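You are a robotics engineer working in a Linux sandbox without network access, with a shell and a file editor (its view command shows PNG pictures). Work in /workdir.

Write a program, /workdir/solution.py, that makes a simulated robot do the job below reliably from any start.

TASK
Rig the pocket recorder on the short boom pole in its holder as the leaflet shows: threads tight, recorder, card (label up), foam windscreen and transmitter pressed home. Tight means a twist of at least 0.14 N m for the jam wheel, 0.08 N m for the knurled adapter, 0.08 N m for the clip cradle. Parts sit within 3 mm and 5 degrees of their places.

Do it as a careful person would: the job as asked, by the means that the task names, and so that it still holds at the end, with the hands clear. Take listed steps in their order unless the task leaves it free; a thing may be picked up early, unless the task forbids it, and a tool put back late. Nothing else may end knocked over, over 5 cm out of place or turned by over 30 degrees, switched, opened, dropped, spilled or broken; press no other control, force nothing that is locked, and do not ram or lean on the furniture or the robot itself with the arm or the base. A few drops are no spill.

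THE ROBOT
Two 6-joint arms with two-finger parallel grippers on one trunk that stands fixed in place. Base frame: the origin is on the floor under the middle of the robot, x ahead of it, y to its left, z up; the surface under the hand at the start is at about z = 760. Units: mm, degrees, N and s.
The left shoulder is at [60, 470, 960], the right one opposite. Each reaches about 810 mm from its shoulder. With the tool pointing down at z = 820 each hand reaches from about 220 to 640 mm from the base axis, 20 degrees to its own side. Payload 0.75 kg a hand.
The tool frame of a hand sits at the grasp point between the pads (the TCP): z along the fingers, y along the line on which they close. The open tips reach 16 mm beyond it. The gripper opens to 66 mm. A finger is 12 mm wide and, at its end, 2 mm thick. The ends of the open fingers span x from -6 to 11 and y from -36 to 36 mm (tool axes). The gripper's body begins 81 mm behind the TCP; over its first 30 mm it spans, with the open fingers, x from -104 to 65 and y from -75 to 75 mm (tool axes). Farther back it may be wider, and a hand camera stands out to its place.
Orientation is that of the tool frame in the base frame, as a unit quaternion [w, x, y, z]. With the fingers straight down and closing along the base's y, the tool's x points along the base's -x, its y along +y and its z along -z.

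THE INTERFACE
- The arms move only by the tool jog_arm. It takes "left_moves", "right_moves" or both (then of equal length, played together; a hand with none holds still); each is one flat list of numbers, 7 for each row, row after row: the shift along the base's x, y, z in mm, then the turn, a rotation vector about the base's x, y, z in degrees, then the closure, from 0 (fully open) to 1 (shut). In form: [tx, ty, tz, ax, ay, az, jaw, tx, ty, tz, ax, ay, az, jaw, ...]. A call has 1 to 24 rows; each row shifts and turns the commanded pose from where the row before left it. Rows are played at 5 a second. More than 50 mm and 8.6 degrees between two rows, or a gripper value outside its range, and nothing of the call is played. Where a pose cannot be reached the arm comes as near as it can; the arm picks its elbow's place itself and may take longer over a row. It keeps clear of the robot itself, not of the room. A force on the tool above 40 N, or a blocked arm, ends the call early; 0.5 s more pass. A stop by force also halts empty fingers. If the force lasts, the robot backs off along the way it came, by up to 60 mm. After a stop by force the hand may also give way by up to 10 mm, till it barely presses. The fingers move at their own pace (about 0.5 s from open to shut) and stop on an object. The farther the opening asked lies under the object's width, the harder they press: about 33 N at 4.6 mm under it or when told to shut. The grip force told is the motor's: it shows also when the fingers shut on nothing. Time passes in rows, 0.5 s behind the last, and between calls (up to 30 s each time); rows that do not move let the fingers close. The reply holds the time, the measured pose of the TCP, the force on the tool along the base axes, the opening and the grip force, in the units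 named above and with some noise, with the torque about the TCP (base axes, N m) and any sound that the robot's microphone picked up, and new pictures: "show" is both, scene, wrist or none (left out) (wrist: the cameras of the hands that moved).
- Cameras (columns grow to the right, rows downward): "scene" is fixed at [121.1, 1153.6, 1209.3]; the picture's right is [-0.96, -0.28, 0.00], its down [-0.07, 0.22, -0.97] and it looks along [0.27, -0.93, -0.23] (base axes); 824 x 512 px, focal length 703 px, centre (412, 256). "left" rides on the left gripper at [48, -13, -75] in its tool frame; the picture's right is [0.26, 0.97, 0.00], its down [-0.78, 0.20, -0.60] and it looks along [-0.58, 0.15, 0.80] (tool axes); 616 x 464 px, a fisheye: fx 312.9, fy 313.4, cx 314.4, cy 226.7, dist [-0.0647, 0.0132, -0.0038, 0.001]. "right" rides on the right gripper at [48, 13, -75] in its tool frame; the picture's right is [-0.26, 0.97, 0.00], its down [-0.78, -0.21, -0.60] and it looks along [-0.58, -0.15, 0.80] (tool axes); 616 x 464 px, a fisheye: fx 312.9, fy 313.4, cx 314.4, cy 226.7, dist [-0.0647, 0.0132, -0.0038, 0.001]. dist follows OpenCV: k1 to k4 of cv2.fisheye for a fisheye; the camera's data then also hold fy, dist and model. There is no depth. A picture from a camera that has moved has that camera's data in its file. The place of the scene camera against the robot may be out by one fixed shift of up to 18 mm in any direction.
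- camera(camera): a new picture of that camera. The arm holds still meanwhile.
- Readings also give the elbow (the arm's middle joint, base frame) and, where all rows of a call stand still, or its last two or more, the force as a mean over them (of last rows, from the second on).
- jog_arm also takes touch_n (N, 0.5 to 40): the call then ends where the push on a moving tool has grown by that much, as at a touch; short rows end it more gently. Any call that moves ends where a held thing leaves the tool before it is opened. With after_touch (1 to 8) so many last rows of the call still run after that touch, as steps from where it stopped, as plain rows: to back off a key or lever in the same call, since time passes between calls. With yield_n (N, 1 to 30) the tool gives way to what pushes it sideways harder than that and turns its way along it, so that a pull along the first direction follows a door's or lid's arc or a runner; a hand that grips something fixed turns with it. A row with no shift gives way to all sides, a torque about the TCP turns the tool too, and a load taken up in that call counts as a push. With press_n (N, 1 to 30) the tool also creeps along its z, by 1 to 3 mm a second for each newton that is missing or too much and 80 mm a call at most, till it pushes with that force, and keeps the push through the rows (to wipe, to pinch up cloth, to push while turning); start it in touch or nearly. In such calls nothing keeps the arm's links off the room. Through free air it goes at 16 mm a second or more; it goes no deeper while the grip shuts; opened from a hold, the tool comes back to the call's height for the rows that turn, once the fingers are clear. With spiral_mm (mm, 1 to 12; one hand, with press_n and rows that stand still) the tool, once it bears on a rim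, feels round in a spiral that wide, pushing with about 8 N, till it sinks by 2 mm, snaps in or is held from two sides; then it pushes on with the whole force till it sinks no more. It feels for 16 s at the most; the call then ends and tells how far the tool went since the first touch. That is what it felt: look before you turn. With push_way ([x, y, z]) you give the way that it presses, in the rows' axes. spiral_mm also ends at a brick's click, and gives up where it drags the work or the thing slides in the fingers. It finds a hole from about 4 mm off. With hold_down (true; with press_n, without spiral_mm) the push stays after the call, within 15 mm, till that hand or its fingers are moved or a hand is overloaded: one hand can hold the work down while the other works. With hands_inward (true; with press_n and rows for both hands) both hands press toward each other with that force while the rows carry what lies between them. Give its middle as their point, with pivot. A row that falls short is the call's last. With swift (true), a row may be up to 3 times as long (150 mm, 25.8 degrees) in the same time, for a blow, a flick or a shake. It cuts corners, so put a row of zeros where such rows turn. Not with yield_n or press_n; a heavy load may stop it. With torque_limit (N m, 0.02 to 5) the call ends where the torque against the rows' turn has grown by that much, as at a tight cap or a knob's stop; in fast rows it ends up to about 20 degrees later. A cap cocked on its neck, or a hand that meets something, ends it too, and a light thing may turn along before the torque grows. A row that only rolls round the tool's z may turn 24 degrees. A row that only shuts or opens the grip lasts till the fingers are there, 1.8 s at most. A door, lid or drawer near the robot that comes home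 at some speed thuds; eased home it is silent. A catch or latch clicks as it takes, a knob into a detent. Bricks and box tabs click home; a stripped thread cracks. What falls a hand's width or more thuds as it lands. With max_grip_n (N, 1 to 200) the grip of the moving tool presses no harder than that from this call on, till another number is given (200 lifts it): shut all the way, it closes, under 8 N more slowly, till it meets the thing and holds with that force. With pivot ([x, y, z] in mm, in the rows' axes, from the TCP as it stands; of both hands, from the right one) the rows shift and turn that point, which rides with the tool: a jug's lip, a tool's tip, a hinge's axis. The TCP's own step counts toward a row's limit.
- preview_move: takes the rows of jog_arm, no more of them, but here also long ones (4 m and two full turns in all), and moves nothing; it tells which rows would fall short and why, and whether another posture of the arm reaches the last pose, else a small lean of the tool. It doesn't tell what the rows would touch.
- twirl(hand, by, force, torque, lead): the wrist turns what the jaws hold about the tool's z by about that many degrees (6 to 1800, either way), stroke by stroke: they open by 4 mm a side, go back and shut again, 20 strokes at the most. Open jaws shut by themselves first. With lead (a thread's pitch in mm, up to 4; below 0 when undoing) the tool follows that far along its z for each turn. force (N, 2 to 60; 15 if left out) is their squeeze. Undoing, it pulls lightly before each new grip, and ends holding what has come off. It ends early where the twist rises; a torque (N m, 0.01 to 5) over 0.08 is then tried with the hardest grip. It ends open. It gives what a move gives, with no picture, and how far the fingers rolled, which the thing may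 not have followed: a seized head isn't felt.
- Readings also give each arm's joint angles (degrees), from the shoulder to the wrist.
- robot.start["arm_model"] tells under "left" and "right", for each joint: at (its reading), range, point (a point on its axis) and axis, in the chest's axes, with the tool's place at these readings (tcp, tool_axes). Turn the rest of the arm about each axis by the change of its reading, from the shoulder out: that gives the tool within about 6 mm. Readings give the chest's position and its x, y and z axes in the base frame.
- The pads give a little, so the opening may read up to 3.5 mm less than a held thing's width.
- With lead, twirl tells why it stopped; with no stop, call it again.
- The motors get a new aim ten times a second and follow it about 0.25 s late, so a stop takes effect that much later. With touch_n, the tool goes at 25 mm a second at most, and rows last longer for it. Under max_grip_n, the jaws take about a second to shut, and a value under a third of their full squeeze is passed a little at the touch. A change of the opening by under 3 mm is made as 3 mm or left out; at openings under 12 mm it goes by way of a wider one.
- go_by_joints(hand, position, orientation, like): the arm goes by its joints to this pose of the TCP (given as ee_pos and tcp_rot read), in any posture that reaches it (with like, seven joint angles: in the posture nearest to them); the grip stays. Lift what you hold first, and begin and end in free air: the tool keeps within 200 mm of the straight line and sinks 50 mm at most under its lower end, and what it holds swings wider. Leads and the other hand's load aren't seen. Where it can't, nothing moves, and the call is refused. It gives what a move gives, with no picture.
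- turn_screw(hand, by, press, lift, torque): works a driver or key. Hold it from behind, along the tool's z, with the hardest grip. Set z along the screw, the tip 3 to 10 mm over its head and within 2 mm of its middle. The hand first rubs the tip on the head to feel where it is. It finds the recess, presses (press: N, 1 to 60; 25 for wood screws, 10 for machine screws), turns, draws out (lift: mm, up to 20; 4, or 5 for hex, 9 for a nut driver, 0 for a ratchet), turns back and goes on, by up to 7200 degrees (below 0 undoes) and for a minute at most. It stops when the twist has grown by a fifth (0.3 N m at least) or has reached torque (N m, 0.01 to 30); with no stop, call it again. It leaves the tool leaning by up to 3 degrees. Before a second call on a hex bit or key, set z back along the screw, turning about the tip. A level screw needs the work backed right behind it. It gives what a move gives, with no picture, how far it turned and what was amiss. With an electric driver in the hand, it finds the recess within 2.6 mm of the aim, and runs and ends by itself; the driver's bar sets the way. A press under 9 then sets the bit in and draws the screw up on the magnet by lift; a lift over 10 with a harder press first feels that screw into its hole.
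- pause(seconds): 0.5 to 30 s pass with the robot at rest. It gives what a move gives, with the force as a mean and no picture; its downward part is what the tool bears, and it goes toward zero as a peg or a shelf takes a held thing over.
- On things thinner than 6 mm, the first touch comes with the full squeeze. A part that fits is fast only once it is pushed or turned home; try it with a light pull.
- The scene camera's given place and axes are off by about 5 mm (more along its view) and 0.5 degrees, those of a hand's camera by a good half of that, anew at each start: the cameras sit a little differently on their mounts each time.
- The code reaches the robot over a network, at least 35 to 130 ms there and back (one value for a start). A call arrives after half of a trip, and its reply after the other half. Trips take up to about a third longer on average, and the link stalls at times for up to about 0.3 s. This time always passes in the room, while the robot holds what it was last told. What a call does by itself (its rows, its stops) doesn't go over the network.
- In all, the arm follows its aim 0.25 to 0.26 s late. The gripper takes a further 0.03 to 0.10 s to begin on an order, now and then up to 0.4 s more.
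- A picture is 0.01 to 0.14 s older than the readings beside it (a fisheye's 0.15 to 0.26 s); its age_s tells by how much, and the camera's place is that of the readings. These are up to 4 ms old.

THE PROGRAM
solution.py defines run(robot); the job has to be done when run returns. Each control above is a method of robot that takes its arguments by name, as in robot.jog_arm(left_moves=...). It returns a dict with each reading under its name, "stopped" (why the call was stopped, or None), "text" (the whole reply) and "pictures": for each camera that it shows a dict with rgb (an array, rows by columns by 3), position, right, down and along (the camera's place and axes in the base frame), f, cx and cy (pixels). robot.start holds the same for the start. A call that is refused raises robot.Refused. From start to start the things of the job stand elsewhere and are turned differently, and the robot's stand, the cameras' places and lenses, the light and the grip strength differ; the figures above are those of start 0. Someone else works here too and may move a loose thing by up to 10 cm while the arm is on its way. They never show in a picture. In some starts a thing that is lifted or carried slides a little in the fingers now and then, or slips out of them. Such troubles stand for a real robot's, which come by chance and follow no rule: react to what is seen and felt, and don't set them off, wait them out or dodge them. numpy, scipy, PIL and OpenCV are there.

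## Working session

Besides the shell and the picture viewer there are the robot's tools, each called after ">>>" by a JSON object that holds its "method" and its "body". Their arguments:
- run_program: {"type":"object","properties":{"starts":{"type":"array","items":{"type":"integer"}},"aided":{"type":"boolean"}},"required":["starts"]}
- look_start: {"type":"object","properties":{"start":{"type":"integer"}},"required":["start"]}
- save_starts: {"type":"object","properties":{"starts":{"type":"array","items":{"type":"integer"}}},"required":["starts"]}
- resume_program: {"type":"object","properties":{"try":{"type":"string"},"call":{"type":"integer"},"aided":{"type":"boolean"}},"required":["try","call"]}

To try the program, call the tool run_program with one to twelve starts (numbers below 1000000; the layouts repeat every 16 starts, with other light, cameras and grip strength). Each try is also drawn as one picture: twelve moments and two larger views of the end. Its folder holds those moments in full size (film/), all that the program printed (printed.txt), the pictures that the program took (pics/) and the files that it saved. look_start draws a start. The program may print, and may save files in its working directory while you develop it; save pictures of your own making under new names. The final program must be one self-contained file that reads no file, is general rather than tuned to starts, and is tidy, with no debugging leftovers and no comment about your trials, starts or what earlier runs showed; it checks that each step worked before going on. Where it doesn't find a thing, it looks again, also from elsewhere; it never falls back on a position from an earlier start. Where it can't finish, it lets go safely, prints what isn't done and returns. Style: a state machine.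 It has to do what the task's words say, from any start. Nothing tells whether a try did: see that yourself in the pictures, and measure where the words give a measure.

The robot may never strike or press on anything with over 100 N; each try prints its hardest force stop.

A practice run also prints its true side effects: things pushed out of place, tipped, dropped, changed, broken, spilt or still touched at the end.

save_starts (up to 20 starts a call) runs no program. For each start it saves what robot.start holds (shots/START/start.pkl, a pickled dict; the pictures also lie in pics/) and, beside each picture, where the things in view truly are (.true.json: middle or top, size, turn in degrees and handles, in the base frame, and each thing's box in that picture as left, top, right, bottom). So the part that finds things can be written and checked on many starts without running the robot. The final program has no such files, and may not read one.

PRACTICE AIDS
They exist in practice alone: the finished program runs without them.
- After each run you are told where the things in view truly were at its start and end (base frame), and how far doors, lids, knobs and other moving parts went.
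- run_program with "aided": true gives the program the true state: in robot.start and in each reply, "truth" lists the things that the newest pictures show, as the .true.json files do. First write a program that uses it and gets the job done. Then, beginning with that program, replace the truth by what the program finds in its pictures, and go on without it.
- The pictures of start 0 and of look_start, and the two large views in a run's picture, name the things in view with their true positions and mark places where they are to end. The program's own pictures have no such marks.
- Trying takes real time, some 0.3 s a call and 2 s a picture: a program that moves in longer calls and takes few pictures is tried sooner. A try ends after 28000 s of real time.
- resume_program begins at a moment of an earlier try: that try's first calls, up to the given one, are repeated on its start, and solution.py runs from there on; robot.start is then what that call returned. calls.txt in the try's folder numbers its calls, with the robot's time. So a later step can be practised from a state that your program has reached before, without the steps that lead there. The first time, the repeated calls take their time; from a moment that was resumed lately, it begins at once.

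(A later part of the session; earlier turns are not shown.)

```bash
cd /workdir; cat src/85_pressing.py
```

```text
# ----------------------------------------------------------------------------------------------------------------------
# The push fits
# ----------------------------------------------------------------------------------------------------------------------
class Port:
    """Where a part sits on its host, how far it goes in along its -z, the push that starts it, and the hardest push
    that the host stands without being held."""

    def __init__(self, host, home, depth, touch, force):
        self.host, self.home, self.depth, self.touch, self.force = host, home, depth, touch, force


PORTS = {"recorder": Port("cradle", pose((0.0, 9.8, CRADLE_FLOOR + 1.2)), 17.8, 2.0, 28.0),
         "card": Port("recorder", pose(SLOT - 23.5 * EX, np.column_stack([EY, EZ, EX])), 23.5, 1.5, 7.0),
         "foam": Port("recorder", pose((0.0, 56.0, 15.0), np.column_stack([-EX, EZ, EY])), 25.0, 2.5, 11.0),
         "transmitter": Port("recorder", pose(JACK + (0.0, 13.8, 0.8), np.column_stack([EX, EZ, -EY])), 13.8, 3.0, 5.0)}
# What is tried each time that a part stands at the rim of its port: a share of the starting push, and circles to rub in.
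FEELING = ((0.0, ()), (0.3, ()), (1.0, ()), (1.0, (1.2,)), (1.0, (1.2, 2.4)), (1.4, (1.2,)), (1.4, ()))
FINGER_ENDS = corners((-0.8, 8.8), (-1.8, 1.8), (14.8,))


class Rigger(Screwer):
    def __init__(self, robot):
        super().__init__(robot)
        self.fitted, self.snapped, self.pressed = set(), set(), set()
        self.pops, self.jostled = 0, False

    def heard(self, sound):
        return sum(hand.sounds.count(sound) for hand in self.hands.values())

    def home(self, name):
        return self.parts[PORTS[name].host] @ PORTS[name].home

    def aimed(self, hand, out, offset=(0.0, 0.0)):
        """The tool frame that holds the load so far out of its home."""
        return self.home(hand.load) @ pose((*offset, out)) @ inverse(hand.seat)

    def standing(self, name, frame):
        """How far a part stands out of its home, and how far beside the way there."""
        place = (inverse(self.home(name)) @ frame)[:3, 3]
        return place[2], norm(place[:2])

    def guided(self, hand):
        """A narrow port decides where the load runs; steering against that would only jam it."""
        return (inverse(self.home(hand.load)) @ hand.part)[:2, 3] * (0.7 if hand.load in ("card", "transmitter") else 0.0)

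    def sight(self, hand, carried=False):
        """Look at the load, and in the same picture at the recorder if that is where the load goes.
        False if the recorder is not made out."""
        picture, name = self.inspect(hand, carried), hand.load
        if name == "recorder":
            return True
        seen = picture.tool @ inverse(hand.tool)
        covers = self.covers("recorder", "holder", "stud") + [(SHAPES[name], picture.tool @ hand.seat)]
        fit = Fit([picture], SHAPES["recorder"], seen @ self.parts["recorder"], loose(1.2, 0.2), (8, 6, 4, 3, 2, 2), covers)
        note('sight', step_to(seen @ self.parts["recorder"], fit.frame), round(fit.quality, 2), round(fit.seen, 2))
        if fit.quality < 0.4 or fit.seen < (0.3 if name == "foam" else 0.08):
            return False
        self.parts["recorder"] = inverse(seen) @ fit.frame
        return True

    def feel_in(self, hand, offset, doubt):
        """Move the load on toward its port, and feel round for the mouth where it meets the rim. True once it is in."""
        name, port, point, way = hand.load, PORTS[hand.load], hand.seat[:3, 3], -self.home(hand.load)[:3, 2]
        stands, out = 0, self.standing(name, hand.part)[0]
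        while stands < len(FEELING):
            share, circles = FEELING[stands]
            force = share * port.touch * (out < port.depth + doubt)
            if out > port.depth - 2.0:
                hand.plunge(self.aimed(hand, min(out - 1.0, port.depth - 0.5), offset), point, way, circles, force)
            else:
                hand.push(self.aimed(hand, 0.0, self.guided(hand)), point, way, force, min(port.depth - out, 3.5))
            rel(self, hand, 'enter %g %g' % (force, len(circles)))
            before, (out, beside) = out, self.standing(name, hand.part)
            stands += before - out < 0.6
            if out < port.depth - 4.0:
                self.inspect(hand)
                out, beside = self.standing(name, hand.part)
                if out < port.depth - 3.0:
                    return beside < 4.0
                stands += 1
        return False

    def enter(self, hand):
        """Bring the load into the mouth of its port. A miss may turn the rig, so it has to be seen before another try."""
        depth, way = PORTS[hand.load].depth, -self.home(hand.load)[:3, 2]
        self.travel(hand, hand.calibration.joints(self.aimed(hand, depth + 22.0)))
        self.sight(hand, carried=True)
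        for attempt in range(4):
            offset = self.random.normal(0.0, 0.4 * attempt, 2)
            hand.slide(self.aimed(hand, depth + 12.0), 4.0)
            if not self.sight(hand) and attempt > 0:
                break
            hand.settle(self.aimed(hand, depth + 7.0), hand.seat[:3, 3], way, across=0.6, tries=4)
            self.sight(hand)
            hand.settle(self.aimed(hand, depth + 3.5, offset), hand.seat[:3, 3], way, across=0.4, tries=4)
            rel(self, hand, 'near')
            if self.feel_in(hand, offset, 3.0 + 1.5 * attempt):
                return
            self.jostled = True
            hand.relax()
            hand.slide(shifted(hand.tool, (self.standing(hand.load, hand.part)[0] - depth - 12.0) * way), 4.0, free=False)
        raise Trouble("the %s did not go into its place" % hand.load)

    def insert(self, name):
        """Fetch a part and start it in its port."""
        if self.jostled:
            self.free_hands()
            (self.measure_recorder if "recorder" in self.fitted else self.tighten_cradle)()
            self.jostled = False
        if name != "recorder":
            self.keep_tight(False)
        if name not in self.fitted:
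            self.snapped.discard(name)
            self.pressed.discard(name)
            way = [self.home(name) @ pose(out * EZ) for out in (PORTS[name].depth + 22.0, PORTS[name].depth, 0.0)]
            self.enter(self.fetch(name, np.array([way]), (PORTS[name].host, "cradle"))[0])

    def line_up(self, hand):
        """Lower the recorder to the cradle's floor so that it misses the lip at the tail."""
        for _ in range(4):
            hand.settle(self.aimed(hand, 5.0), hand.seat[:3, 3], across=0.6)
            for _ in range(2):
                hand.plunge(self.aimed(hand, 1.0), hand.seat[:3, 3], -EZ)
                rel(self, hand, 'lined')
            if abs((inverse(self.home("recorder")) @ hand.part)[1, 3]) < 1.0:
                break

    def press(self, hand, name, goal, point):
        """Push a point of the tool on toward its place, harder where it stands, till the part snaps, leaves its way
        or stands the hardest push."""
        port, way = PORTS[name], -self.home(name)[:3, 2]
        force, snaps, miss = 0.5 * port.touch, self.heard("snap"), hand.miss(goal, point)[:3]
        while force <= port.force and miss @ way > -4.0 and norm(np.cross(miss, way)) < 5.0 and self.heard("snap") == snaps:
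            hand.push(goal, point, way, force, np.clip(miss @ way, 1.0, 3.0))
            before, miss = miss, hand.miss(goal, point)[:3]
            note('press %g' % force, CALLS[0], round(miss @ way, 1), miss - (miss @ way) * way, 'F', hand.force, hand.gap)
            force += max(1.0, port.force / 10.0) * ((before - miss) @ way < 0.7)

    def touch(self, hand, name, way):
        """Set the shut finger tips on the outer end of a fitted part. Gives their place and the point that touches.
        The card's thin end is met only with level fingers, best with their width upright."""
        azimuth, lean, spin = corners(np.arange(0, 360, 15), np.arange(30, 91, 10), np.arange(0, 360, 45)).T
        turns, thin = tool_turns(azimuth, lean, spin), name == "card"
        turns = turns[(turns[:, :, 2] @ way > 0.55) & (np.abs(turns[:, 2, :2]).max(axis=1) >= 0.99 * thin)]
        leads = np.exp(way @ turns @ FINGER_ENDS.T)
        tips = leads @ FINGER_ENDS / leads.sum(axis=1, keepdims=True)

        def tools():
            end = apply(self.parts[name], solid_points(name)[:, 2].max() * EZ)
            return pose(end - (turns @ tips[..., None])[..., 0], turns)

        steps = np.stack([shifted(tools(), -back * way) for back in (30.0, -5.0)], axis=1)
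        ease = self.ease(hand, steps, 0.0, self.boxes(name)) + 1.5 * turns[:, :, 2] @ way + thin * np.abs(turns[:, 2, 0])
        best = ease.argmax()
        if not np.isfinite(ease[best]):
            raise Trouble("the %s hand does not reach the %s" % (hand.side, name))
        note('touch', hand.side, turns[best][:, 2], turns[best][:, 0], ease[best])
        self.out.add(hand.side)
        self.go(hand, hand.calibration.joints(steps[best, 0]), 0.0)
        self.refit(name, [hand.look()], 1.5, 2.0)
        goal, tip = tools()[best], tips[best]
        hand.slide(shifted(goal, -8.0 * way), 5.0)
        hand.settle(shifted(goal, -4.0 * way), tip, way, across=1.0, angle=3.0)
        for _ in range(2):
            hand.plunge(goal, tip, way, force=1.0)
            note('touched', hand.miss(goal, tip), hand.force)
        return goal, tip

    def press_card(self, hand):
        """Push on the card's end with the shut finger tips, which leaves it free to run straight."""
        way = -self.home("card")[:3, 2]
        self.make_way(hand)
        goal, tip = self.touch(hand, "card", way)
        self.press(hand, "card", shifted(goal, self.standing("card", self.parts["card"])[0] * way), tip)
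        hand.relax()
        hand.slide(shifted(hand.tool, -30.0 * way))

    def press_between(self):
        """Push the transmitter with the left finger tips while the right ones hold the rig against that at its nose."""
        left, right, way = self.hands["left"], self.hands["right"], -self.home("transmitter")[:3, 2]
        snaps = self.heard("snap")
        self.make_way(right)
        nose, tail = self.touch(right, "foam", -way), self.touch(left, "transmitter", way)
        hardest, force = min(24.0, left.strongest(tail[1], way), right.strongest(nose[1], way) + 4.0), 2.0
        while force < hardest and self.heard("snap") == snaps and not (left.stopped or right.stopped):
            force = min(force + 2.5, hardest)
            right.push(*nose, -way, force - 4.0, 1.0)
            left.push(*tail, way, force, 1.0)
            note('between', CALLS[0], round(force, 1), right.miss(*nose)[:3], right.force, left.miss(*tail)[:3], left.force)
            if max(norm(right.miss(*nose)[:3]), norm(left.miss(*tail)[:3])) > 14.0:
                break
        for force in np.arange(force - 7.0, 0.0, -5.0):
            for hand, contact, sense in ((left, tail, 1.0), (right, nose, -1.0)):
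                hand.push(*contact, sense * way, force, 0.0)
        left.relax()
        right.relax()
        left.slide(shifted(left.tool, -30.0 * way))
        right.slide(shifted(right.tool, 30.0 * way))

    def measure_recorder(self):
        """Look at the recorder in its cradle and at the stud below it, and take the cradle's turn from it."""
        frame, pictures, self.jostled = self.parts["recorder"], [], False
        for _ in range(2):
            pictures = self.views(apply(frame, middle_of("recorder")), 160.0, 2, pictures, elevation=50.0,
                                  without=("cradle", *PORTS))
            covers = [(SHAPES[name], frame @ PORTS[name].home) for name in self.fitted - {"recorder"}]
            fit = self.fit_near(pictures, SHAPES["recorder"], frame, loose((2.0, 2.0, 3.0), (1.5, 1.5, 4.0)), covers)
            if fit.quality > 0.25:
                for name in self.fitted - {"recorder"}:
                    self.parts[name] = fit.frame @ inverse(frame) @ self.parts[name]
                self.parts["recorder"] = fit.frame
                self.parts["cradle"] = self.on_stud(THREADS["cradle"].home, yaw_of(fit.frame))
                stack = self.fit_stack(pictures, ("wheel", "adapter"), self.covers("holder", "stud", "wheel", "adapter"))
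                if stack.quality > 0.3:
                    self.move_stud(stack.frame[:3, 3])
                note('recorder', step_to(self.home("recorder"), fit.frame), round(yaw_of(fit.frame), 1), round(fit.quality, 2), 'stack', stack.frame[:2, 3], round(stack.quality, 2))
                return
        self.fitted.discard("recorder")
        self.pressed.discard("recorder")
        raise Lost("the recorder was not seen in the cradle")

    def measure_fit(self, name):
        """Look at a part in its port, and tell how far it is from its home."""
        self.measure_recorder()
        if name == "recorder":
            out, beside = self.standing(name, self.parts[name])
            return max(out, 0.4 * beside)
        home, pictures = self.home(name), []
        for _ in range(2):
            pictures = self.views(apply(home, 30.0 * EZ if name == "card" else middle_of(name)), 150.0, 2, pictures,
                                  elevation=50.0, without=("cradle", "recorder", name))
            fit = max((Fit(pictures, SHAPES[name], home @ pose(out * EZ), loose((1.5, 1.5, 3.0), 1.5),
                           (14, 10, 7, 5, 3, 2, 2), [(SHAPES["recorder"], self.parts["recorder"])])
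                       for out in np.arange(-2.0, PORTS[name].depth, 3.0)), key=lambda fit: fit.support)
            note('fit', name, step_to(self.home(name), fit.frame), round(fit.quality, 2))
            if fit.quality > 0.25:
                self.parts[name] = fit.frame
                return self.standing(name, fit.frame)[0]
        self.fitted.discard(name)
        raise Lost("the %s was not seen in its place" % name)

    def is_home(self, name, pressed_twice):
        """A part is home if it has snapped and looks so; without the snap only after two pushes, and if it is very near."""
        out = self.measure_fit(name)
        return out < 2.5 if name in self.snapped else pressed_twice and abs(out) < 1.0

    def press_home(self, name):
        """Press a started part home and see that it is there. One that was let go is taken anew or pushed on its end."""
        if name in self.pressed:
            return
        (hand, grip), again = self.holds[name], name in self.fitted
        if hand.load != name:
            self.free_hands()
        snaps, thuds = self.heard("snap"), self.heard("thud")
        if hand.load or not self.is_home(name, False):
            if not hand.load and name in ("recorder", "foam"):
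                self.fitted.discard(name)
                self.take(hand, name, grip, WIDTHS[name])
            if hand.load:
                if name == "recorder":
                    self.line_up(hand)
                self.press(hand, name, self.aimed(hand, 0.0, self.guided(hand)), hand.seat[:3, 3])
                self.release(hand)
            elif name == "card":
                self.press_card(hand)
            self.fitted.add(name)
            if name == "transmitter" and (self.heard("snap"), self.heard("thud")) == (snaps, thuds):
                self.press_between()
            if self.heard("snap") > snaps:
                self.snapped.add(name)
            if not self.is_home(name, again):
                raise Lost("the %s is not home" % name)
        self.pressed.add(name)
        if name == "recorder":
            self.pops = self.heard("pop")

    def keep_tight(self, always):
        """A push on one part may have undone the recorder's clip or the cradle's thread: see to that."""
        out, beside = self.standing("recorder", self.parts["recorder"])
        if "recorder" not in self.pressed or self.heard("pop") > self.pops or out > 2.5 or beside > 5.0:
            self.pressed.discard("recorder")
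            self.snapped.discard("recorder")
            raise Lost("the recorder has come loose")
        if always or self.cradle_to_turn() > 2.0:
            self.crank(("cradle", *self.fitted))
            self.measure_recorder()
            if self.cradle_to_turn() > 4.0:
                raise Trouble("the cradle is not at its stop")
```

```bash
cd /workdir; cat src/70_handling.py
```

```text
# ----------------------------------------------------------------------------------------------------------------------
# Taking parts, and setting them down where another grip is needed
# ----------------------------------------------------------------------------------------------------------------------
PAD, TIP = 4.0, 15.5
CAMERA_PLACE = (48.0, 0.0, -75.0)
# How far a part may shift and turn in the fingers before it has to be taken anew.
SLIDES = {"card": (np.inf, np.inf), "foam": (10.0, 20.0)}
# Where a fallen part can be pinched, along which of its axes, and how wide it is there.
PINCH_POINTS = {"wheel": [((0, 0, 7.5), 0, 47.0)], "adapter": [],
                "cradle": [((0, -30, 27), 0, 58.4), ((0, 0, 9.7), 2, 19.5)],
                "recorder": [((0, 8, 15), 0, 52.0), ((0, 8, 15.1), 2, 30.2)],
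                "card": [((0, 0, z), 0, 24.0) for z in (16, 9, 26)] + [((x, 0, 16), 2, 32.0) for x in (0, -6)],
                "foam": [((0, 0, 24), 0, 58.0), ((0, 0, 24), 1, 42.6)],
                "transmitter": [((0, 0, 31), 0, 20.0), ((0, 0, 31), 1, 16.2)]}
# A part gets from one side to another by way of standing on its end.
ON_END = {"cradle": [EY], "recorder": [EY], "foam": [EZ], "transmitter": [-EZ]}
# A card that lies flat is laid on the recorder with its end sticking out, to be taken by its faces.
SHELF = pose((3.0, 27.5, 31.5), np.column_stack([EY, EZ, EX]))


def pinches(point, turns, bite):
    """Tool frames with the pads at a point and the finger tips `bite` mm beyond it."""
    pad = np.stack(np.broadcast_arrays(PAD, 0.0, TIP - np.asarray(bite, float)), axis=-1)
    return pose(point - (turns @ pad[..., None])[..., 0], turns)


def ring_grips(turns, low, high):
    """Grips round an upright cylinder between two heights, with the finger tips just over the lower one."""
    upright, sideways = np.abs(turns[..., 2, 2]), np.abs(turns[..., 2, 0])
    height = np.minimum(high - 2.0, low + 1.2 + 5.0 * upright + 5.0 * sideways)
    bite = np.maximum((height - low - 1.2 - 5.0 * sideways) / upright, 1.5)
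    return pinches(np.multiply.outer(height, EZ), turns, bite)


def grips(name):
    """The ways to hold a part, as tool frames in the part's axes, and how much each is worse than the best."""
    def family(azimuths, leans):
        azimuth, lean, spin = corners(azimuths, leans, (0.0, 180.0)).T
        return tool_turns(azimuth, lean, spin), np.abs(lean)

    if name == "wheel":
        turns, lean = family(np.arange(0, 360, 15), np.arange(0, 50, 8))
        return ring_grips(turns, 0.0, WHEEL_HEIGHT), lean / 45.0
    if name == "adapter":
        turns, lean = map(np.concatenate, zip(family(np.arange(0, 360, 30), (0, 10, 20, 30, 40)),
                                              family((-90, 90), np.r_[44:60:3, 60:140:10])))
        return pinches(9.0 * EZ, turns, 6.0), np.maximum(lean / 60.0, (lean - 45.0) / 8.0)
    if name == "cradle":
        turns, lean = family((90, -90), np.arange(0, 62, 4))
        return pinches((0.0, -22.0, 27.0), turns, 5.0), lean / 45.0
    if name == "recorder":
        turns, lean = family((90, -90), np.arange(0, 50, 4))
        return pinches((0.0, -3.0, 18.0), turns, 8.0), lean / 45.0
    if name == "card":
        turns, lean = family((0, 180), np.arange(0, 50, 4))
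        return pinches(np.multiply.outer(29.0 + 3.0 * np.sin(np.radians(lean)), EZ), turns, 3.0), lean / 40.0
    turns, lean = family((-90, 90), np.arange(36, 140, 4))
    if name == "foam":
        return pinches((0.0, 0.0, 28.0), turns, 7.0), np.abs(lean - 75.0) / 60.0
    tools = pinches((0.0, 0.0, 36.0), turns, 3.0)
    plug_hidden = np.clip((10.0 - apply(tools, [CAMERA_PLACE])[:, 0, 2]) / 25.0, 0.0, None)
    return tools, np.abs(lean - 70.0) / 60.0 + plug_hidden


def turning_grips(name):
    """More ways to hold a part that has fallen, good only for laying it down anew: (tool frames, width) for each."""
    families = []
    for point, axis, width in PINCH_POINTS[name]:
        sense, angle, _ = corners((1, -1), np.arange(0, 360, 6), (0,)).T
        turns = np.roll(np.eye(3), axis - 1, axis=0) @ about(2, 90.0 - 90.0 * sense) @ about(1, angle)
        if name == "card":
            turns = turns[np.abs(turns[:, 1, 2]) > 0.7]
        families.append((pinches(point, turns, -2.0 - 4.0 * np.abs(turns[:, 1, 0]) if name == "card" else 4.0), width))
    return families


def jaw_for(width):
    return min(OPEN, width + 16.0)


class Handler(Bench):
    def __init__(self, robot):
        super().__init__(robot)
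        self.holds, self.slides, self.doubts = {}, dict.fromkeys(WIDTHS, 0), dict.fromkeys(WIDTHS, 0)

    def ease(self, hand, tools, jaw, boxes):
        """How comfortably a hand passes through rows of tool frames (... x steps x 4 x 4): -inf if it cannot."""
        q = hand.calibration.joints(tools)
        slack = hand.kinematics.slack(q).min(axis=-1)
        good = (slack > 3.0) & (np.abs(np.diff(q, axis=-2)).max(axis=(-1, -2)) < 60.0)
        ease = np.full(slack.shape, -np.inf)
        if good.any():
            balls = hand_balls(jaw)
            balls[:, 3] += np.clip((TIP - balls[:, 2] - 10.0) / 12.0, 0.0, 6.0)
            room = room_for(tools[good], balls, boxes).min(axis=-1) - 1.5
            floor = room_for(tools[good], balls, FLOORS).min(axis=-1)
            elbow, wrist = q[good][..., 2].min(axis=-1) - hand.kinematics.crank, q[good][..., 4].min(axis=-1)
            comfort = (np.minimum(slack[good] / 12.0, 1.5) + np.minimum(room / 6.0, 1.0) + np.minimum(wrist / 40.0, 0.7)
                       - np.maximum(0.0, 45.0 - elbow) / 15.0)
            ease[good] = np.where((room > 0.0) & (floor > 0.0), comfort, -np.inf)
        return ease

    def ease_of_taking(self, hand, name, frames, tools, width):
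        """The same for taking a part from each of some places (or leaving it there) by each of some grips.
        The fingers come from above and close as level as the part lies; only the card's faces may be taken flat."""
        at = frames[:, None] @ tools
        askew = norm(frames[:, 2, :3] - nearest_up(name, frames))[:, None]
        usable = ((np.abs(at[..., 2, 1]) < 0.1 + askew) & (at[..., 2, 2] < -0.2)) | (width == WIDTHS["card"])
        at, ease = at[usable], np.full(usable.shape, -np.inf)
        steps = np.stack([at @ pose((0.0, 0.0, -50.0)), at, shifted(at, (0.0, 0.0, 35.0))], axis=1)
        boxes = self.boxes(name, "recorder" if name == "card" else name)
        ease[usable] = self.ease(hand, steps, jaw_for(width), boxes) - (1.0 + at[:, 2, 2])
        return ease

    def free_places(self, name, lying):
        """Frames in which a part that was `lying` so could be left, and how much each is worse than the best."""
        ups, places, costs = UPS[name][:1 + (name == "adapter")] * (name != "card"), [], []
        if name in self.upset and name not in ("wheel", "adapter"):
            ups = np.unique(ups + ON_END.get(name, []) + [nearest_up(name, lying)], axis=0)
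        for up in ups:
            frames = resting(name, up, self.random.uniform(-1.0, 1.0, (1200, 2)) * BOARD_HALF,
                             self.random.uniform(-180.0, 180.0, 1200))
            points = apply(frames, inner_points(name))
            room = np.minimum(clearance(points, 0.0, self.boxes(name)),
                              20.0 + (BOARD_HALF - np.abs(points[..., :2])).min(axis=(1, 2)))
            best = np.argsort(-np.minimum(room, 30.0), kind="stable")[:200]
            places += list(frames[best[room[best] > min(24.0, room.max() - 8.0)]])
            costs += [1.0 * (norm(up - np.array(UPS[name])).min() > 0.1)] * (len(places) - len(costs))
        if name == "card":
            shelves = [swung(SHELF, apply(SHELF, middle_of(name)), yaw * EZ) for yaw in (0.0, 8.0, -8.0)]
            places += list(self.parts["recorder"] @ np.array(shelves + [flipped(name, shelf, EZ) for shelf in shelves]))
            costs += [0.0, 0.5, 0.5] * 2
        return np.array(places), np.array(costs)

    def plan(self, name, ways, without=()):
        """How to get a part along one of several ways (frames x steps): (hand, grip, width, way, None) if one grip
        will do, else (hand, grip, width, None, place) for the first of the places where it has to be set down.
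        None if no grip reaches the part."""
        (tools, cost), width, here = grips(name), WIDTHS[name], self.parts[name][None]
        boxes, at_goal, best = self.boxes(name, *without), {}, (-np.inf, None)
        for hand in self.hands.values():
            ease = self.ease(hand, ways[None] @ tools[:, None, None], width + 8.0, boxes) - cost[:, None]
            total, at_goal[hand] = ease + self.ease_of_taking(hand, name, here, tools, width).T, ease.max(axis=1)
            grip, way = np.unravel_index(total.argmax(), total.shape)
            if total[grip, way] > best[0]:
                best = (total[grip, way], (hand, tools[grip], width, ways[way], None))
        if best[0] > 3.5 or (name == "card" and best[1]):
            return best[1]
        places, costs = self.free_places(name, here[0])
        families = [(tools, width)] + turning_grips(name) * (name in self.upset)
        tables = [(hand, *family, self.ease_of_taking(hand, name, np.concatenate([here, places]), *family))
                  for family in families for hand in self.hands.values()]
        worth = np.max([(ease[1:] + at_goal[hand]).max(axis=1) for hand, _, _, ease in tables[:2]], axis=0)
        for _ in range(4):
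            for hand, tools, width, ease in tables:
                leaving = (worth - costs - 1.8)[:, None] + 0.25 * (ease[1:] - 3.0)
                total = leaving.max(axis=0) + 0.25 * (ease - 3.0)
                worth, grip = np.maximum(worth, total[1:].max(axis=1)), total[0].argmax()
                if total[0, grip] > best[0]:
                    best = (total[0, grip], (hand, tools[grip], width, None, places[leaving[:, grip].argmax()]))
        return best[1]

    def move_neighbour(self, name):
        """Set aside a loose part that lies close to this one. False if there is none that can be taken."""
        points = apply(self.parts[name], outer_points(name))
        gaps = {other: clearance(points, 0.0, boxes_at(frame, BOUNDS[other])) for other, frame in self.parts.items()
                if other in WIDTHS and other not in (name, "card") and frame[2, 3] < STUD_SHOULDER - 10.0}
        for other in sorted((other for other in gaps if gaps[other] < 25.0), key=gaps.get):
            self.find(other)
            (places, costs), (tools, _), best = self.free_places(other, self.parts[other]), grips(other), (-np.inf,)
            for hand in self.hands.values():
                ease = self.ease_of_taking(hand, other, np.concatenate([[self.parts[other]], places]), tools, WIDTHS[other])
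                total = ease[0] + ease[1:] - costs[:, None]
                place, grip = np.unravel_index(total.argmax(), total.shape)
                best = max(best, (total.max(), hand, tools[grip], places[place]), key=lambda option: option[0])
            if np.isfinite(best[0]):
                note('aside', other, best[0], best[3][:3, 3])
                self.lift(best[1], other, best[2], WIDTHS[other])
                self.set_down(best[1], best[3])
                return True
        return False

    def shove(self, name):
        """Push a part toward more room with the tips of the shut fingers."""
        points, ways = apply(self.parts[name], outer_points(name)), about(2, np.arange(0.0, 360.0, 15.0))[:, :, 0]
        moved = points + np.array([0.0, 15.0, 30.0, 45.0])[:, None, None] * ways[:, None, None]
        room = np.minimum(clearance(moved, 0.0, self.boxes(name) + boxes_at(self.parts["holder"], OVERHANG)),
                          (BOARD_HALF - np.abs(moved[..., :2])).min(axis=(2, 3)))
        worth = np.minimum(room[:, -1] - room[:, 0], 40.0) / 10.0 + np.minimum(room.min(axis=1) - room[:, 0] + 1.0, 0.0)
        starts = points.mean(axis=0) + (((points - points.mean(axis=0)) @ ways.T).min(axis=0) - 12.0)[:, None] * ways
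        starts[:, 2] = points[:, 2].min() + np.clip(0.3 * np.ptp(points[:, 2]), 0.5, 8.0)
        turns = tool_turns(*corners(np.arange(0, 360, 30), np.arange(0, 71, 10), np.arange(0, 360, 90)).T)
        tools, best = pinches(starts[:, None], turns, 0.0), (-np.inf, None, None, None)
        ends = np.array([shifted(frames, 57.0 * way) for frames, way in zip(tools, ways)])
        for hand in self.hands.values():
            score = (self.ease(hand, np.stack([tools @ pose((0.0, 0.0, -45.0)), tools], axis=2), 0.0, self.boxes())
                     + self.ease(hand, np.stack([tools, ends], axis=2), 0.0, self.boxes(name))) / 2.0
            score += worth[:, None] + self.random.normal(0.0, 0.3, (len(ways), 1))
            index = np.unravel_index(score.argmax(), score.shape)
            best = max(best, (score[index], hand, tools[index], ways[index[0]]), key=lambda option: option[0])
        _, hand, start, way = best
        if hand is None:
            raise Trouble("no grip reaches the " + name)
        tip = np.array([PAD, 0.0, TIP])
        note('shove', name, hand.side, way, start[:3, 2], best[0])
        self.travel(hand, hand.calibration.joints(start @ pose((0.0, 0.0, -45.0))), 0.0)
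        hand.look()
        hand.slide(start @ pose((0.0, 0.0, -4.0)), 6.0)
        hand.settle(start, tip, EZ, across=2.0, along=0.7)
        for length in np.linspace(12.0, 57.0, 6):
            hand.slide(shifted(start, length * way), 3.0, free=False)
            note('   shoved', hand.miss(shifted(start, length * way), tip))
            if hand.stopped or hand.miss(shifted(start, length * way), tip)[:3] @ way > 7.0:
                break
        self.parts[name] = shifted(self.parts[name], (length - 12.0) * way)
        self.upset.add(name)
        hand.slide(shifted(hand.tool, -5.0 * way), 4.0, free=False)
        self.withdraw(hand)
        hand.grip(OPEN)

    def inspect(self, hand, carried=False):
        """Look how the load sits in the fingers; a large change is believed only if it fits clearly better.
        A load that has been `carried` may have slid far."""
        def fit_from(seat, shift, angle, reaches):
            return Fit([picture], pieces, picture.tool @ seat,
                       loose_in_world(seat, (shift, 0.5, shift), (angle / 3.5, angle, angle / 3.5), pad), reaches, covers)

        def support(seat):
            edges = Edges(picture, pieces, picture.tool @ seat, 8)
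            return edges.strength.sum() / (edges.count + 30.0) if edges.count else 0.0

        def slid(seat, since):
            change = seat @ inverse(since)
            return norm(apply(change, pad) - pad), norm(turn_of(change[:3, :3]))

        def merit(fit):
            return fit.quality - np.dot(slid(inverse(picture.tool) @ fit.frame, before), (0.002, 0.0015))

        def better(fit, seats, margin):
            other = max((fit_from(seat, 3.0, 6.0, (14, 9, 6, 4, 3, 2, 2)) for seat in seats), key=merit)
            note('   tight/wide', round(fit.quality, 2), round(other.quality, 2), round(other.seen, 2), step_to(fit.frame, other.frame))
            return other if merit(other) > merit(fit) + margin and other.seen > 0.5 * fit.seen else fit

        picture, name, before, pad = hand.look(), hand.load, hand.seat, np.array([PAD, 0.0, 10.0])
        squash = max(0.0, 1.0 - (hand.gap + 1.4) / hand.width) * before[1, :3] ** 2
        pieces = held_pieces(name, squash, unit(apply(inverse(before), hand.calibration.mount[:3, 3]) - middle_of(name)))
        covers = self.covers("holder", "stud", "wheel", "adapter") if name in ("card", "transmitter") else ()
        fit = fit_from(before, 1.0, 2.2, (5, 3, 2, 2))
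        fit = better(fit, [shifted(before, shift) for shift in 4.0 * np.array([0 * EX, EX, -EX, EZ, -EZ])],
                     0.2 if name == "adapter" else 0.07)
        if carried and fit.quality < 0.55:
            angles = np.arange(-24, 25, 12) if name == "foam" else np.arange(-60, 61, 12)
            seats = [shifted(swung(before, pad, angle * EY), (x, 0.0, z))
                     for x, z, angle in corners(np.arange(-12, 13, 4), np.arange(-8, 17, 4), angles)]
            fit = better(fit, sorted(seats, key=support)[-12:], 0.09 + 0.04 * self.slides[name])
        note('inspect', name, step_to(before, inverse(picture.tool) @ fit.frame), round(fit.quality, 2), round(fit.seen, 2), hand.gap, off_truth(self, name, fit.frame))
        if fit.quality > 0.25:
            hand.seat = inverse(picture.tool) @ fit.frame
        if carried and np.any(np.array(slid(hand.seat, hand.meant_seat)) > SLIDES.get(name, (6.0, 12.0))):
            self.slides[name] += 1
            raise Slid("the %s has slid in the fingers" % name)
        return picture

    def take(self, hand, name, grip, width):
        """Close the fingers on a part where a last picture shows it. A part that was doubted there, and then
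        found again, may just show poorly."""
        self.travel(hand, hand.calibration.joints(self.parts[name] @ grip @ pose((0.0, 0.0, -50.0))), OPEN)
        if not self.refit(name, [hand.look()], least=max(0.2, 0.35 - 0.05 * self.doubts[name])):
            self.doubts[name] += 1
            raise Trouble("the %s is no longer where it was" % name)
        goal, pad = self.parts[name] @ grip, np.array([PAD, 0.0, TIP - 5.0])
        near = goal @ pose((0.0, 0.0, -22.0))
        hand.slide(near, jaw=jaw_for(width))
        hand.settle(near, pad, goal[:3, 1], across=3.0, along=1.2)
        hand.slide(goal, 5.0)
        hand.settle(goal, pad, EZ, across=1.6, along=1.0)
        note('take', name, hand.miss(goal, pad), hand.force)
        if norm(hand.miss(goal, pad)[:3]) > 5.0:
            raise Trouble("the fingers did not get round the " + name)
        by_edges = name == "card" and width > WIDTHS[name]
        for _ in range(2 * by_edges):
            hand.plunge(shifted(goal, -4.5 * EZ), pad, -EZ, force=0.5)
        hand.grip(0.0, 6.0 if by_edges else 15.0 if name == "foam" else 200.0)
        if not hand.holds(name, width):
            raise Trouble("the fingers missed the " + name)
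        hand.load, hand.width, hand.taken_from = name, width, self.parts.pop(name)
        hand.seat = inverse(hand.tool) @ hand.taken_from
        hand.seat[1, 3] = inverse(grip)[1, 3]
        hand.meant_seat = hand.seat if by_edges else inverse(grip)

    def lift(self, hand, name, grip, width):
        self.take(hand, name, grip, width)
        hand.slide(shifted(hand.tool, 35.0 * EZ), 7.0)
        self.inspect(hand, carried=True)

    def release(self, hand):
        name = hand.load
        hand.relax()
        self.parts[name], hand.load = squared_up(name, hand.part), None
        hand.grip(min(OPEN, hand.width + 12.0))
        self.withdraw(hand)

    def withdraw(self, hand, back=45.0):
        """Draw the open fingers back along themselves, or as near to that as the wrist allows."""
        tool = hand.tool
        paths = [hand.line(shifted(tool, length * unit(rise * EZ - tool[:3, 2])))
                 for length in (back, 0.6 * back) for rise in (0.0, 0.6, 2.0)]
        slacks = np.array([hand.kinematics.slack(path).min() for path in paths])
        hand.follow(paths[np.argmax(np.minimum(slacks, 0.0))])

    def set_down(self, hand, place):
        def over(height):
            return shifted(place, height * EZ) @ inverse(hand.seat)

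        self.travel(hand, hand.calibration.joints(over(25.0)))
        self.inspect(hand)
        hand.slide(over(7.0), 5.0)
        hand.settle(over(5.0), np.array([PAD, 0.0, TIP]), across=0.8, tries=3)
        hand.slide(over(-0.8), 3.0, free=False)
        self.release(hand)

    def fetch(self, name, ways, without=()):
        """Get a part into a hand that can take it along one of the ways. Gives that hand and way."""
        for hand in self.hands.values():
            if hand.load == name and name in self.holds:
                ease = self.ease(hand, ways @ inverse(hand.seat), WIDTHS[name] + 8.0, self.boxes(name, *without))
                return hand, ways[ease.argmax()]
        self.free_hands()
        self.holds.pop(name, None)
        for _ in range(8):
            self.find(name)
            plan = self.plan(name, ways, without)
            if plan is None:
                if not self.move_neighbour(name):
                    self.shove(name)
                continue
            hand, grip, width, way, place = plan
            note('plan', name, hand.side, 'grip', grip[:3, 2], grip[:3, 0], width, 'relay' if way is None else 'direct', None if place is None else (place[:3, 3], place[2, :3]))
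            self.lift(hand, name, grip, width)
            if way is not None:
                self.holds[name] = hand, grip
                return hand, way
            self.set_down(hand, place)
        raise Trouble("found no good grip on the " + name)

    def put_away(self, hand):
        """Set the load down close by, as near to its resting attitude as the hand can bring it, or where it was."""
        def lowest(frames):
            return apply(frames, solid_points(name))[..., 2].min(axis=1)

        name, best = hand.load, (-np.inf, None)
        free, costs = self.free_places(name, hand.taken_from)
        for angle in (0.0, 12.0, -12.0, 25.0, -25.0, 40.0, -40.0)[:1 if name == "card" else None]:
            places = free @ swung(np.eye(4), middle_of(name), angle * hand.seat[1, :3])
            places[:, 2, 3] += lowest(free) - lowest(places)
            ease = self.ease_of_taking(hand, name, places, inverse(hand.seat)[None], hand.width)[:, 0]
            score = ease - costs - 0.004 * norm(places[:, :3, 3] - hand.part[:3, 3]) - abs(angle) / 8.0
            best = max(best, (score.max(), places[score.argmax()]), key=lambda option: option[0])
        self.set_down(hand, shifted(hand.taken_from, 4.0 * EZ) if best[1] is None else best[1])

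    def free_hands(self):
        for hand in self.hands.values():
            if hand.load:
                self.put_away(hand)

    def let_go(self, keep):
        """After trouble: set down what is held, unless it is to be kept, and bring the open hand into free air."""
        for side in list(self.out):
            hand = self.hands[side]
            try:
                if hand.load and hand.holds(hand.load, hand.width):
                    if keep:
                        continue
                    self.put_away(hand)
            except Trouble as trouble:
                print("while setting down: %s" % trouble)
            if hand.load:
                self.parts[hand.load], hand.load = resting(hand.load, UPS[hand.load][0], hand.part[:2, 3], 0.0), None
            try:
                hand.relax()
                hand.grip(min(OPEN, hand.gap + 12.0))
                self.withdraw(hand)
                hand.grip(OPEN)
            except Trouble as trouble:
                print("while letting go: %s" % trouble)

    def clear_hands(self):
        for side in list(self.out):
            try:
                self.park(self.hands[side])
            except Trouble:
                self.withdraw(self.hands[side], 60.0)
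```

```bash
cd /workdir; ls shots | tr '\n' ' '; ls runs | tr '\n' ' '; ls runs/059_start207 runs/059_start207/pics | head -30; cat dev/t9.py dev/t8.py; cat dev/lib.py | head -80
```

```text
0 1 10 11 12 13 14 15 2 3 4 5 6 7 8 9 002_start0 003_start10 004_start10 005_start10 006_start10 006_start26 006_start3 006_start8 007_start0 007_start8 008_start10 009_start10 010_start10 011_start10 012_start10 013_start10 014_start10 015_start10 016_start10 017_start10 018_start10 019_start10 020_start10 021_start10 022_start10 023_start10 024_start10 025_start10 026_start10 027_start10 028_start10 029_start10 030_start10 031_start10 032_start13 033_start10 033_start13 034_start10 035_start0 035_start10 035_start3 035_start8 036_start0 036_start10 036_start13 036_start3 036_start8 037_start1 037_start2 037_start4 037_start5 038_start4 038_start6 038_start7 039_start0 039_start10 039_start11 039_start12 039_start14 039_start15 039_start9 040_start1 041_start0 041_start10 041_start11 041_start12 041_start15 042_start1 042_start11 042_start3 043_start0 044_start0 045_start17 045_start18 045_start19 045_start20 045_start21 045_start22 045_start23 045_start24 046_start25 046_start26 047_start28 047_start29 048_start28 048_start29 049_start32 049_start41 049_start42 049_start43 049_start44 049_start45 049_start46 049_start47 050_start42 050_start46 051_start0 051_start11 051_start2 051_start4 051_start42 051_start46 051_start5 051_start9 052_start48 052_start49 052_start50 052_start51 052_start52 052_start53 052_start54 052_start55 052_start56 052_start57 053_start49 053_start50 053_start52 053_start58 053_start59 053_start60 053_start61 053_start62 053_start63 053_start64 053_start65 053_start67 054_start68 054_start69 054_start70 054_start71 054_start72 054_start73 054_start74 054_start75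 055_start72 055_start76 055_start77 055_start78 055_start79 055_start80 055_start81 055_start82 055_start83 055_start84 055_start85 055_start86 056_start87 056_start88 056_start89 056_start90 056_start91 056_start92 056_start93 056_start94 056_start95 056_start96 056_start97 056_start98 057_start100 057_start101 057_start102 057_start103 057_start104 057_start105 057_start106 057_start107 057_start108 057_start109 057_start110 057_start99 058_start111 058_start112 058_start113 058_start114 058_start115 058_start116 058_start117 058_start118 058_start119 058_start120 058_start121 058_start122 059_start200 059_start201 059_start202 059_start203 059_start204 059_start205 059_start206 059_start207 059_start208 059_start209 059_start210 059_start211 runs/059_start207:
calls.txt
film
film.png
pics
printed.txt
solution.py

runs/059_start207/pics:
000_left.json
000_left.png
000_right.json
000_right.png
000_scene.json
000_scene.png
005_left.json
005_left.png
008_left.json
008_left.png
012_left.json
012_left.png
015_left.json
015_left.png
019_left.json
019_left.png
027_left.json
027_left.png
031_left.json
031_left.png
034_left.json
from t8 import *
def load_pic(f,board):
    d=dict(json.load(open(f[:-4]+'.json')),rgb=img(f)); P=Picture(d)
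    P.frame=told(d); P.frame[:3,3]-=board
    return P,d
if __name__=='__main__':
    R=raw(59,207); board=np.array([355,-210,771.])
    ims=[]
    for n,f in R[3:24]:
        P,d=load_pic(f,board)
        g=is_green(P.soft)
        G=GridFit(P,P.frame); ok=G.solve(4)
        G2=GridFit(P,P.frame); G2.orient(True); G2.place(25.); m=G2.choose_cell(4)
        print(n,g.sum(),np.median(P.soft[g],axis=0),len(G.points),ok,G.support,m,small_steps(P.frame,G.frame))
        im=P.rgb.copy(); im[g]=im[g]//2+np.array([0,0,127],np.uint8)
        for p in G.points.round().astype(int): im[p[1],p[0]]=(255,0,255)
        ims.append(im)
    show(ims[:6],3)
from lib import *
def raw(run,st):
    d=rundir(run,st)+'/pics/'
    out=[]
    for f in sorted(glob.glob(d+'*.png'),key=lambda f:(int(os.path.basename(f).split('_')[0]),f)):
        out.append((os.path.basename(f)[:-4],f))
    return out
def img(f): return cv2.imread(f)[...,::-1].copy()
if __name__=='__main__':
    R=raw(59,207); print([n for n,f in R][:40],len(R))
    sel=[x for x in R if 'scene' not in x[0]][:12]
    show([cv2.resize(img(f),(462,348)) for n,f in sel],4,[n for n,f in sel])
    st={'pictures':{k:dict(json.load(open(rundir(59,207)+'/pics/000_%s.json'%k)),rgb=img(rundir(59,207)+'/pics/000_%s.png'%k)) for k in ('scene','left','right')}}
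    print(find_board(st))
import glob,pickle,json,os,sys,time
for _f in sorted(glob.glob('/workdir/src/*.py')): exec(compile(open(_f).read(),_f,'exec'))
from tools import sheet,save,zoom,truth,start
np.set_printoptions(linewidth=200,suppress=True,precision=2)
def told(d): return pose(d['position'],Rotation.from_matrix(np.column_stack([d['right'],d['down'],d['along']])).as_matrix())
def oldlog(run): return pickle.load(open(glob.glob(f'/workdir/runs/{run}*/log.pkl')[0],'rb'))
def pics(name='loc004'):
    out=[]
    for e in pickle.load(open(f'/workdir/dev/{name}.pkl','rb')):
        P=Picture(e['data']); P.frame=e['frame']; P.e=e; out.append(P)
    return out
def plane(P,frame,u0,u1,v0,v1,res,gamma=1.0,tick=10):
    """picture resampled on the xy plane of frame"""
    us=np.arange(u0,u1,res); vs=np.arange(v1,v0,-res); U,V=np.meshgrid(us,vs)
    px=P.pixels(apply(frame,np.stack([U,V,0*U],-1).reshape(-1,3))).reshape(U.shape+(2,)).astype(np.float32)
    im=cv2.remap(P.rgb,px[...,0],px[...,1],cv2.INTER_CUBIC); im=(255*(im/255.)**gamma).astype(np.uint8)
    for u in range(int(math.ceil(u0/tick))*tick,int(u1),tick):
        x=int((u-u0)/res); cv2.line(im,(x,0),(x,8),(255,255,0),1); cv2.putText(im,str(u),(x-10,20),0,0.38,(255,255,0),1,cv2.LINE_AA)
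        for v in range(int(math.ceil(v0/tick))*tick,int(v1),tick): im[max(0,int((v1-v)/res)-1):int((v1-v)/res)+1,max(0,x-1):x+1]=(255,0,255)
    for v in range(int(math.ceil(v0/tick))*tick,int(v1),tick):
        y=int((v1-v)/res); cv2.line(im,(0,y),(8,y),(255,255,0),1); cv2.putText(im,str(v),(10,y+4),0,0.38,(255,255,0),1,cv2.LINE_AA)
    return im
def draw(P,items,z=3,size=None,gamma=0.8,reach=2,covers=()):
    """zoomed overlay of [(pieces,frame)]"""
    Es=[Edges(P,p,f,reach,covers) for p,f in items]; Es=[e for e in Es if e.count]
    px=np.vstack([e.pixels for e in Es]) if Es else np.array([[0,0],[616,464]]); c=(px.min(0)+px.max(0))/2
    size=size or 400; z=min(6,size/(np.ptp(px,axis=0).max()+24)); o=c-size/2/z
    M=np.array([[1/z,0,o[0]],[0,1/z,o[1]]]); im=cv2.warpAffine(P.rgb,M,(size,size),flags=cv2.INTER_CUBIC|cv2.WARP_INVERSE_MAP)
    im=(255*(im/255.)**gamma).astype(np.uint8)
    for e in Es:
        for p,s,of in zip(e.pixels,e.strength,e.offset):
            u=((p-o)*z*4).round().astype(int); cv2.circle(im,tuple(map(int,u)),4,(0,255,255) if s>.25 and abs(of)<1 else (255,0,255),-1,cv2.LINE_AA,2)
    return im
def balance(P):
    g=is_green(P.soft); P.soft=P.soft*(np.array([140,180,148])/np.median(P.soft[g],axis=0)).astype(np.float32)
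def rundir(run,st=None): return sorted(glob.glob(f'/workdir/runs/{run:03d}_start{st if st is not None else "*"}'))[0]
_LOG={}
def logpics(run,st=None,lo=0,hi=1e9):
    out=[]
    if (run,st) not in _LOG: _LOG.clear(); _LOG[run,st]=pickle.load(open(rundir(run,st)+'/log.pkl','rb'))
    for e in _LOG[run,st]:
        if not lo<=e['call']<=hi: continue
        P=Picture(dict(rgb=cv2.imdecode(np.frombuffer(e['rgb'],np.uint8),1),**e['lens'])); P.e=e
        P.frame,P.tool,P.located=e['frame'],e['tool'],e['located']; P.soft=P.soft*e['gain']
        P.fingers=P.hidden=paint(P,finger_pieces(e['gap']),P.tool,3); out.append(P)
    return out
NAMES={'wheel':'jam wheel','adapter':'knurled adapter','cradle':'clip cradle','recorder':'pocket recorder','card':'recorder card','foam':'foam windscreen','transmitter':'plug-in transmitter'}
def true_places(st):
    T=truth(st%16); b=np.array(T['work board']['centre'],float); b[2]=771
    return {k:(np.array(T[v]['centre'])-b,T[v]['yaw'],T[v]['tilt']) for k,v in NAMES.items()}
def note(*a): print(*a)
def off_truth(*a): return ''
class FakeRobot:
    def __init__(s,st): s.start=start(st)
def true_frames(st):
    T=true_places(st); out={}
    out['holder']=flat(75.3,.2,0,0); out['stud']=flat(75.3,.2,0,0)
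    def put(n,up,yaw_dir,axis):
        F=resting(n,up,T[n][0][:2],0.0); d=F[:3,axis]; out[n]=squared_up(n,resting(n,up,T[n][0][:2],yaw_dir-math.degrees(math.atan2(d[1],d[0]))))
    put('wheel',EZ,0,0); put('adapter',EY,T['adapter'][1]-90,2); put('cradle',TAIL_DOWN if T['cradle'][2]>10 else EZ,T['cradle'][1]+90,1)
    put('recorder',EZ,T['recorder'][1]+90,1); put('card',EZ,180,1); put('foam',EY,0,2); put('transmitter',EY,180,2)
    return out
def fake(st,cls=None):
    B=(cls or Handler)(FakeRobot(st)); T=truth(st); b=np.array(T['work board']['centre'],float); b[2]=771; B.board=b
    for h in B.hands.values(): h.calibration.terms[:3]=b
    B.parts=true_frames(st); B.fixtures=boxes_at(np.eye(4),[((-112,-100),(266,298),(0,16)),((-83,-67),(-300,-260),(0,14))])
    return B
def held(run,st,name):
    L=logpics(run,st); return [(i,P,L[i+1].e['seat'] if i+1<len(L) else P.e['seat']) for i,P in enumerate(L) if P.e['load']==name]
def show(ims,cols=4,labels=None): sheet(ims,cols,'/workdir/pics/a.png',labels)
```

```bash
cd /workdir; grep -n "is_green\|is_wood\|\.gain\|BOARD_GREEN\|\.soft\|\.rgb" src/*.py | grep -v "^src/20_board"; cat src/48_finding.py | head -120
```

```text
src/45_fitting.py:100:        colour = sum(self.picture.sample(self.picture.soft, line + k * tangent[:, None]) for k in (-1, 0, 1)) / 3
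src/48_finding.py:23:        return picture.sample(picture.soft, picture.pixels(apply(frame, FRONTS[name][0] + points))) + 4.0
src/48_finding.py:41:    level = np.sqrt(picture.sample(picture.soft, picture.pixels(apply(frame, lines))))
src/48_finding.py:139:            self.layers.append(np.dstack([likeness(picture.soft), 1.0 - known]).astype(np.float32))
src/48_finding.py:164:        return lambda colour: tint_share(colour, tint) * ~(is_green(colour) | is_wood(colour))
src/55_hand.py:40:        self.gain = np.ones(3, np.float32)
src/55_hand.py:226:        green = is_green(picture.soft) & (picture.hidden == 0)
src/55_hand.py:228:            self.gain = (BOARD_GREEN / np.median(picture.soft[green], axis=0)).astype(np.float32)
src/55_hand.py:238:        picture.soft = picture.soft * self.gain
# ----------------------------------------------------------------------------------------------------------------------
# Finding the parts that lie about
# ----------------------------------------------------------------------------------------------------------------------
TABLE_LEVEL, TABLE_FRONT, CARD_STAND = -11.0, -160.0, 2.2
TAIL_DOWN = about(0, -20.5)[:, 2]
UPS = {"holder": [EZ], "wheel": [EZ], "adapter": [EY, EZ], "cradle": [TAIL_DOWN, EZ], "recorder": [EZ],
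       "card": [EZ], "foam": [EY], "transmitter": [EY]}
# What else may point up after a fall.
FALLEN_UPS = {"wheel": [EY], "adapter": [], "recorder": [EY, -EZ, EX, -EX], "card": [EY], "foam": [EZ, EX],
              "cradle": [EY, *unit([(0.0, -0.3, -0.96), (0.98, -0.21, 0.0), (-0.98, -0.21, 0.0)])],
              "transmitter": [-EZ, EX]}
# The least merit of a fit from close by that is taken for the real thing.
BELIEVED = {"wheel": 0.45, "adapter": 0.33, "cradle": 0.33, "recorder": 0.48, "card": 0.38, "foam": 0.4, "transmitter": 0.42}
CELL = 4.0
MAP = np.stack(np.meshgrid(np.arange(TABLE_FRONT, 240.0, CELL), np.arange(-540.0, 540.0, CELL), indexing="ij"), axis=-1)
EVERYWHERE, ON_BOARD = np.ones(MAP.shape[:2], bool), (np.abs(MAP) < BOARD_HALF).all(axis=2)
FRONTS = {"card": ((0.0, 1.05, 21.0), EY), "foam": ((0.0, 0.0, 0.0), -EZ), "transmitter": ((0.0, 8.1, 37.0), EY)}


def shows_front(name, picture, frame):
    """Whether white print, or the sharp near rim of the foam's mouth, shows on the expected side."""
    def colours(points):
        return picture.sample(picture.soft, picture.pixels(apply(frame, FRONTS[name][0] + points))) + 4.0

    if name == "foam":
        way = max((EX, -EX, EY, -EY), key=lambda way: way @ apply(inverse(frame), picture.frame[:3, 3]))
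        rim = MOUTH * (way + np.linspace(-0.65, 0.65, 9)[:, None] * np.cross(way, EZ))
        levels = np.log(colours(rim + np.arange(-4.0, 5.0)[:, None, None] * way).sum(axis=-1))
        note('front', np.median((levels[2:] - levels[:-2]).max(axis=0)))
        return np.median((levels[2:] - levels[:-2]).max(axis=0)) > 0.45
    red, green, blue = colours(corners(np.arange(-7, 8), (0,), np.arange(-7, 7))).T
    white = blue > 0.55 * green if name == "card" else red / blue > np.median(red / blue) + 0.15
    note('front', white.mean())
    return white.mean() > (0.1 if name == "card" else 0.06)


def plug_contrast(picture, frame):
    """How much the place of the transmitter's plug differs from what lies to both sides of it."""
    side = unit(np.cross(apply(inverse(frame), picture.frame[:3, 3]), EZ))
    lines = corners((0,), (0,), np.arange(3, 11)) + np.array([-4.0, -0.7, 0.0, 0.7, 4.0])[:, None, None] * side
    level = np.sqrt(picture.sample(picture.soft, picture.pixels(apply(frame, lines))))
    return np.median(np.minimum(norm(level[1:4] - level[0]), norm(level[1:4] - level[4])).max(axis=0))


def flipped(name, frame, axis):
    """A part's frame after half a turn of its body about one of its own axes."""
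    return swung(frame, apply(frame, SHAPES[name][0].points.min(axis=0) + np.ptp(SHAPES[name][0].points, axis=0) / 2),
                 180.0 * frame[:3, :3] @ axis)


def right_way_round(name, pictures, frame, covers):
    """The ends of the transmitter are told apart by the plug, those of a lying card by its clipped corner, those of
    the adapter by screw and bore, and the faces of the recorder by its keys."""
    if name == "transmitter":
        frames = [frame, flipped(name, frame, EY if abs(frame[2, 1]) > 0.7 else EX)]
        note('plug', [[round(float(plug_contrast(picture, other)), 1) for picture in pictures] for other in frames])
        return max(frames, key=lambda other: sum(min(plug_contrast(picture, other), 2.0) for picture in pictures))
    if name not in ("adapter", "card", "recorder") or frame[2, 2] > 0.9:
        return frame
    frames = [flipped(name, frame, axis) for axis in (0 * EX, EX, EY, EZ)]
    if name == "card":
        not_yellow = Evidence(pictures, lambda colour: 100.0 - colour @ np.float32([1.0, -0.5, -0.5]), covers)
        note('corner', not_yellow.at(apply(np.array(frames), [CLIPPED_CORNER]))[:, 0])
        return frames[not_yellow.at(apply(np.array(frames), [CLIPPED_CORNER])).argmax()]
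    fits = [Fit(pictures, SHAPES[name], other, loose(0.5, 1.0), (3, 2, 2), covers) for other in frames]
    return squared_up(name, max(fits, key=lambda fit: fit.support).frame)


def solid_points(name):
    return np.vstack([piece.points for piece in SHAPES[name] if piece.facing is None])


def middle_of(name):
    points = solid_points(name)
    return (points.min(axis=0) + points.max(axis=0)) / 2


def resting(name, up, places, yaws):
    """Frames of a part that lies with one of its directions up and its middle over given places."""
    axis = np.cross(up, EZ)
    rotation = turn((unit(axis) if norm(axis) > 1e-6 else EX) * math.degrees(math.acos(np.clip(up[2], -1.0, 1.0))))
    middle = rotation @ middle_of(name)
    lying = pose((-middle[0], -middle[1], -(solid_points(name) @ rotation[2]).min()), rotation)
    places = np.asarray(places, float)
    level = np.where((np.abs(places) < BOARD_HALF + 5).all(axis=-1), 0.0, TABLE_LEVEL)
    if name == "card" and up[2] > 0.9:
        level = level + CARD_STAND
    return pose(np.concatenate([places, level[..., None]], axis=-1), about(2, yaws)) @ lying


def nearest_up(name, frames):
    """Of the directions that can point up when a part is at rest, the one that most nearly does."""
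    ups = np.array(FALLEN_UPS[name] + UPS[name] * (name != "card"))
    ups = np.vstack([ups, -ups])
    return ups[(frames[..., 2, :3] @ ups.T).argmax(axis=-1)]


def squared_up(name, frame):
    """A fitted frame put right: a standing card is in its stand, the wheel's faces are alike, and a round part that
    lies on its side has its y up."""
    if name == "card" and frame[2, 2] > 0.9 and frame[2, 3] < 12.0:
        return shifted(frame, (CARD_STAND - frame[2, 3]) * EZ)
    if name == "wheel" and frame[2, 2] < -0.1:
        frame = flipped(name, frame, EX)
    if name not in ("wheel", "adapter") or abs(frame[2, 2]) > 0.7:
        return frame
    side = unit(np.cross(EZ, frame[:3, 2]))
    return pose(frame[:3, 3], np.column_stack([side, np.cross(frame[:3, 2], side), frame[:3, 2]]))


def inner_points(name, count=70):
    """Points spread through the pieces that have a part's main colour."""
    points = solid_points(name)
    cloud = np.random.default_rng(0).uniform(points.min(axis=0), points.max(axis=0), (60 * count, 3))
    inside = [(cloud @ piece.planes[:, :3].T + piece.planes[:, 3] < 0).all(axis=1)
              for piece in SHAPES[name] if piece.facing is None and piece.tint in (None, SHAPES[name][0].tint)]
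    return cloud[np.any(inside, axis=0)][:count]


def outer_points(name):
```

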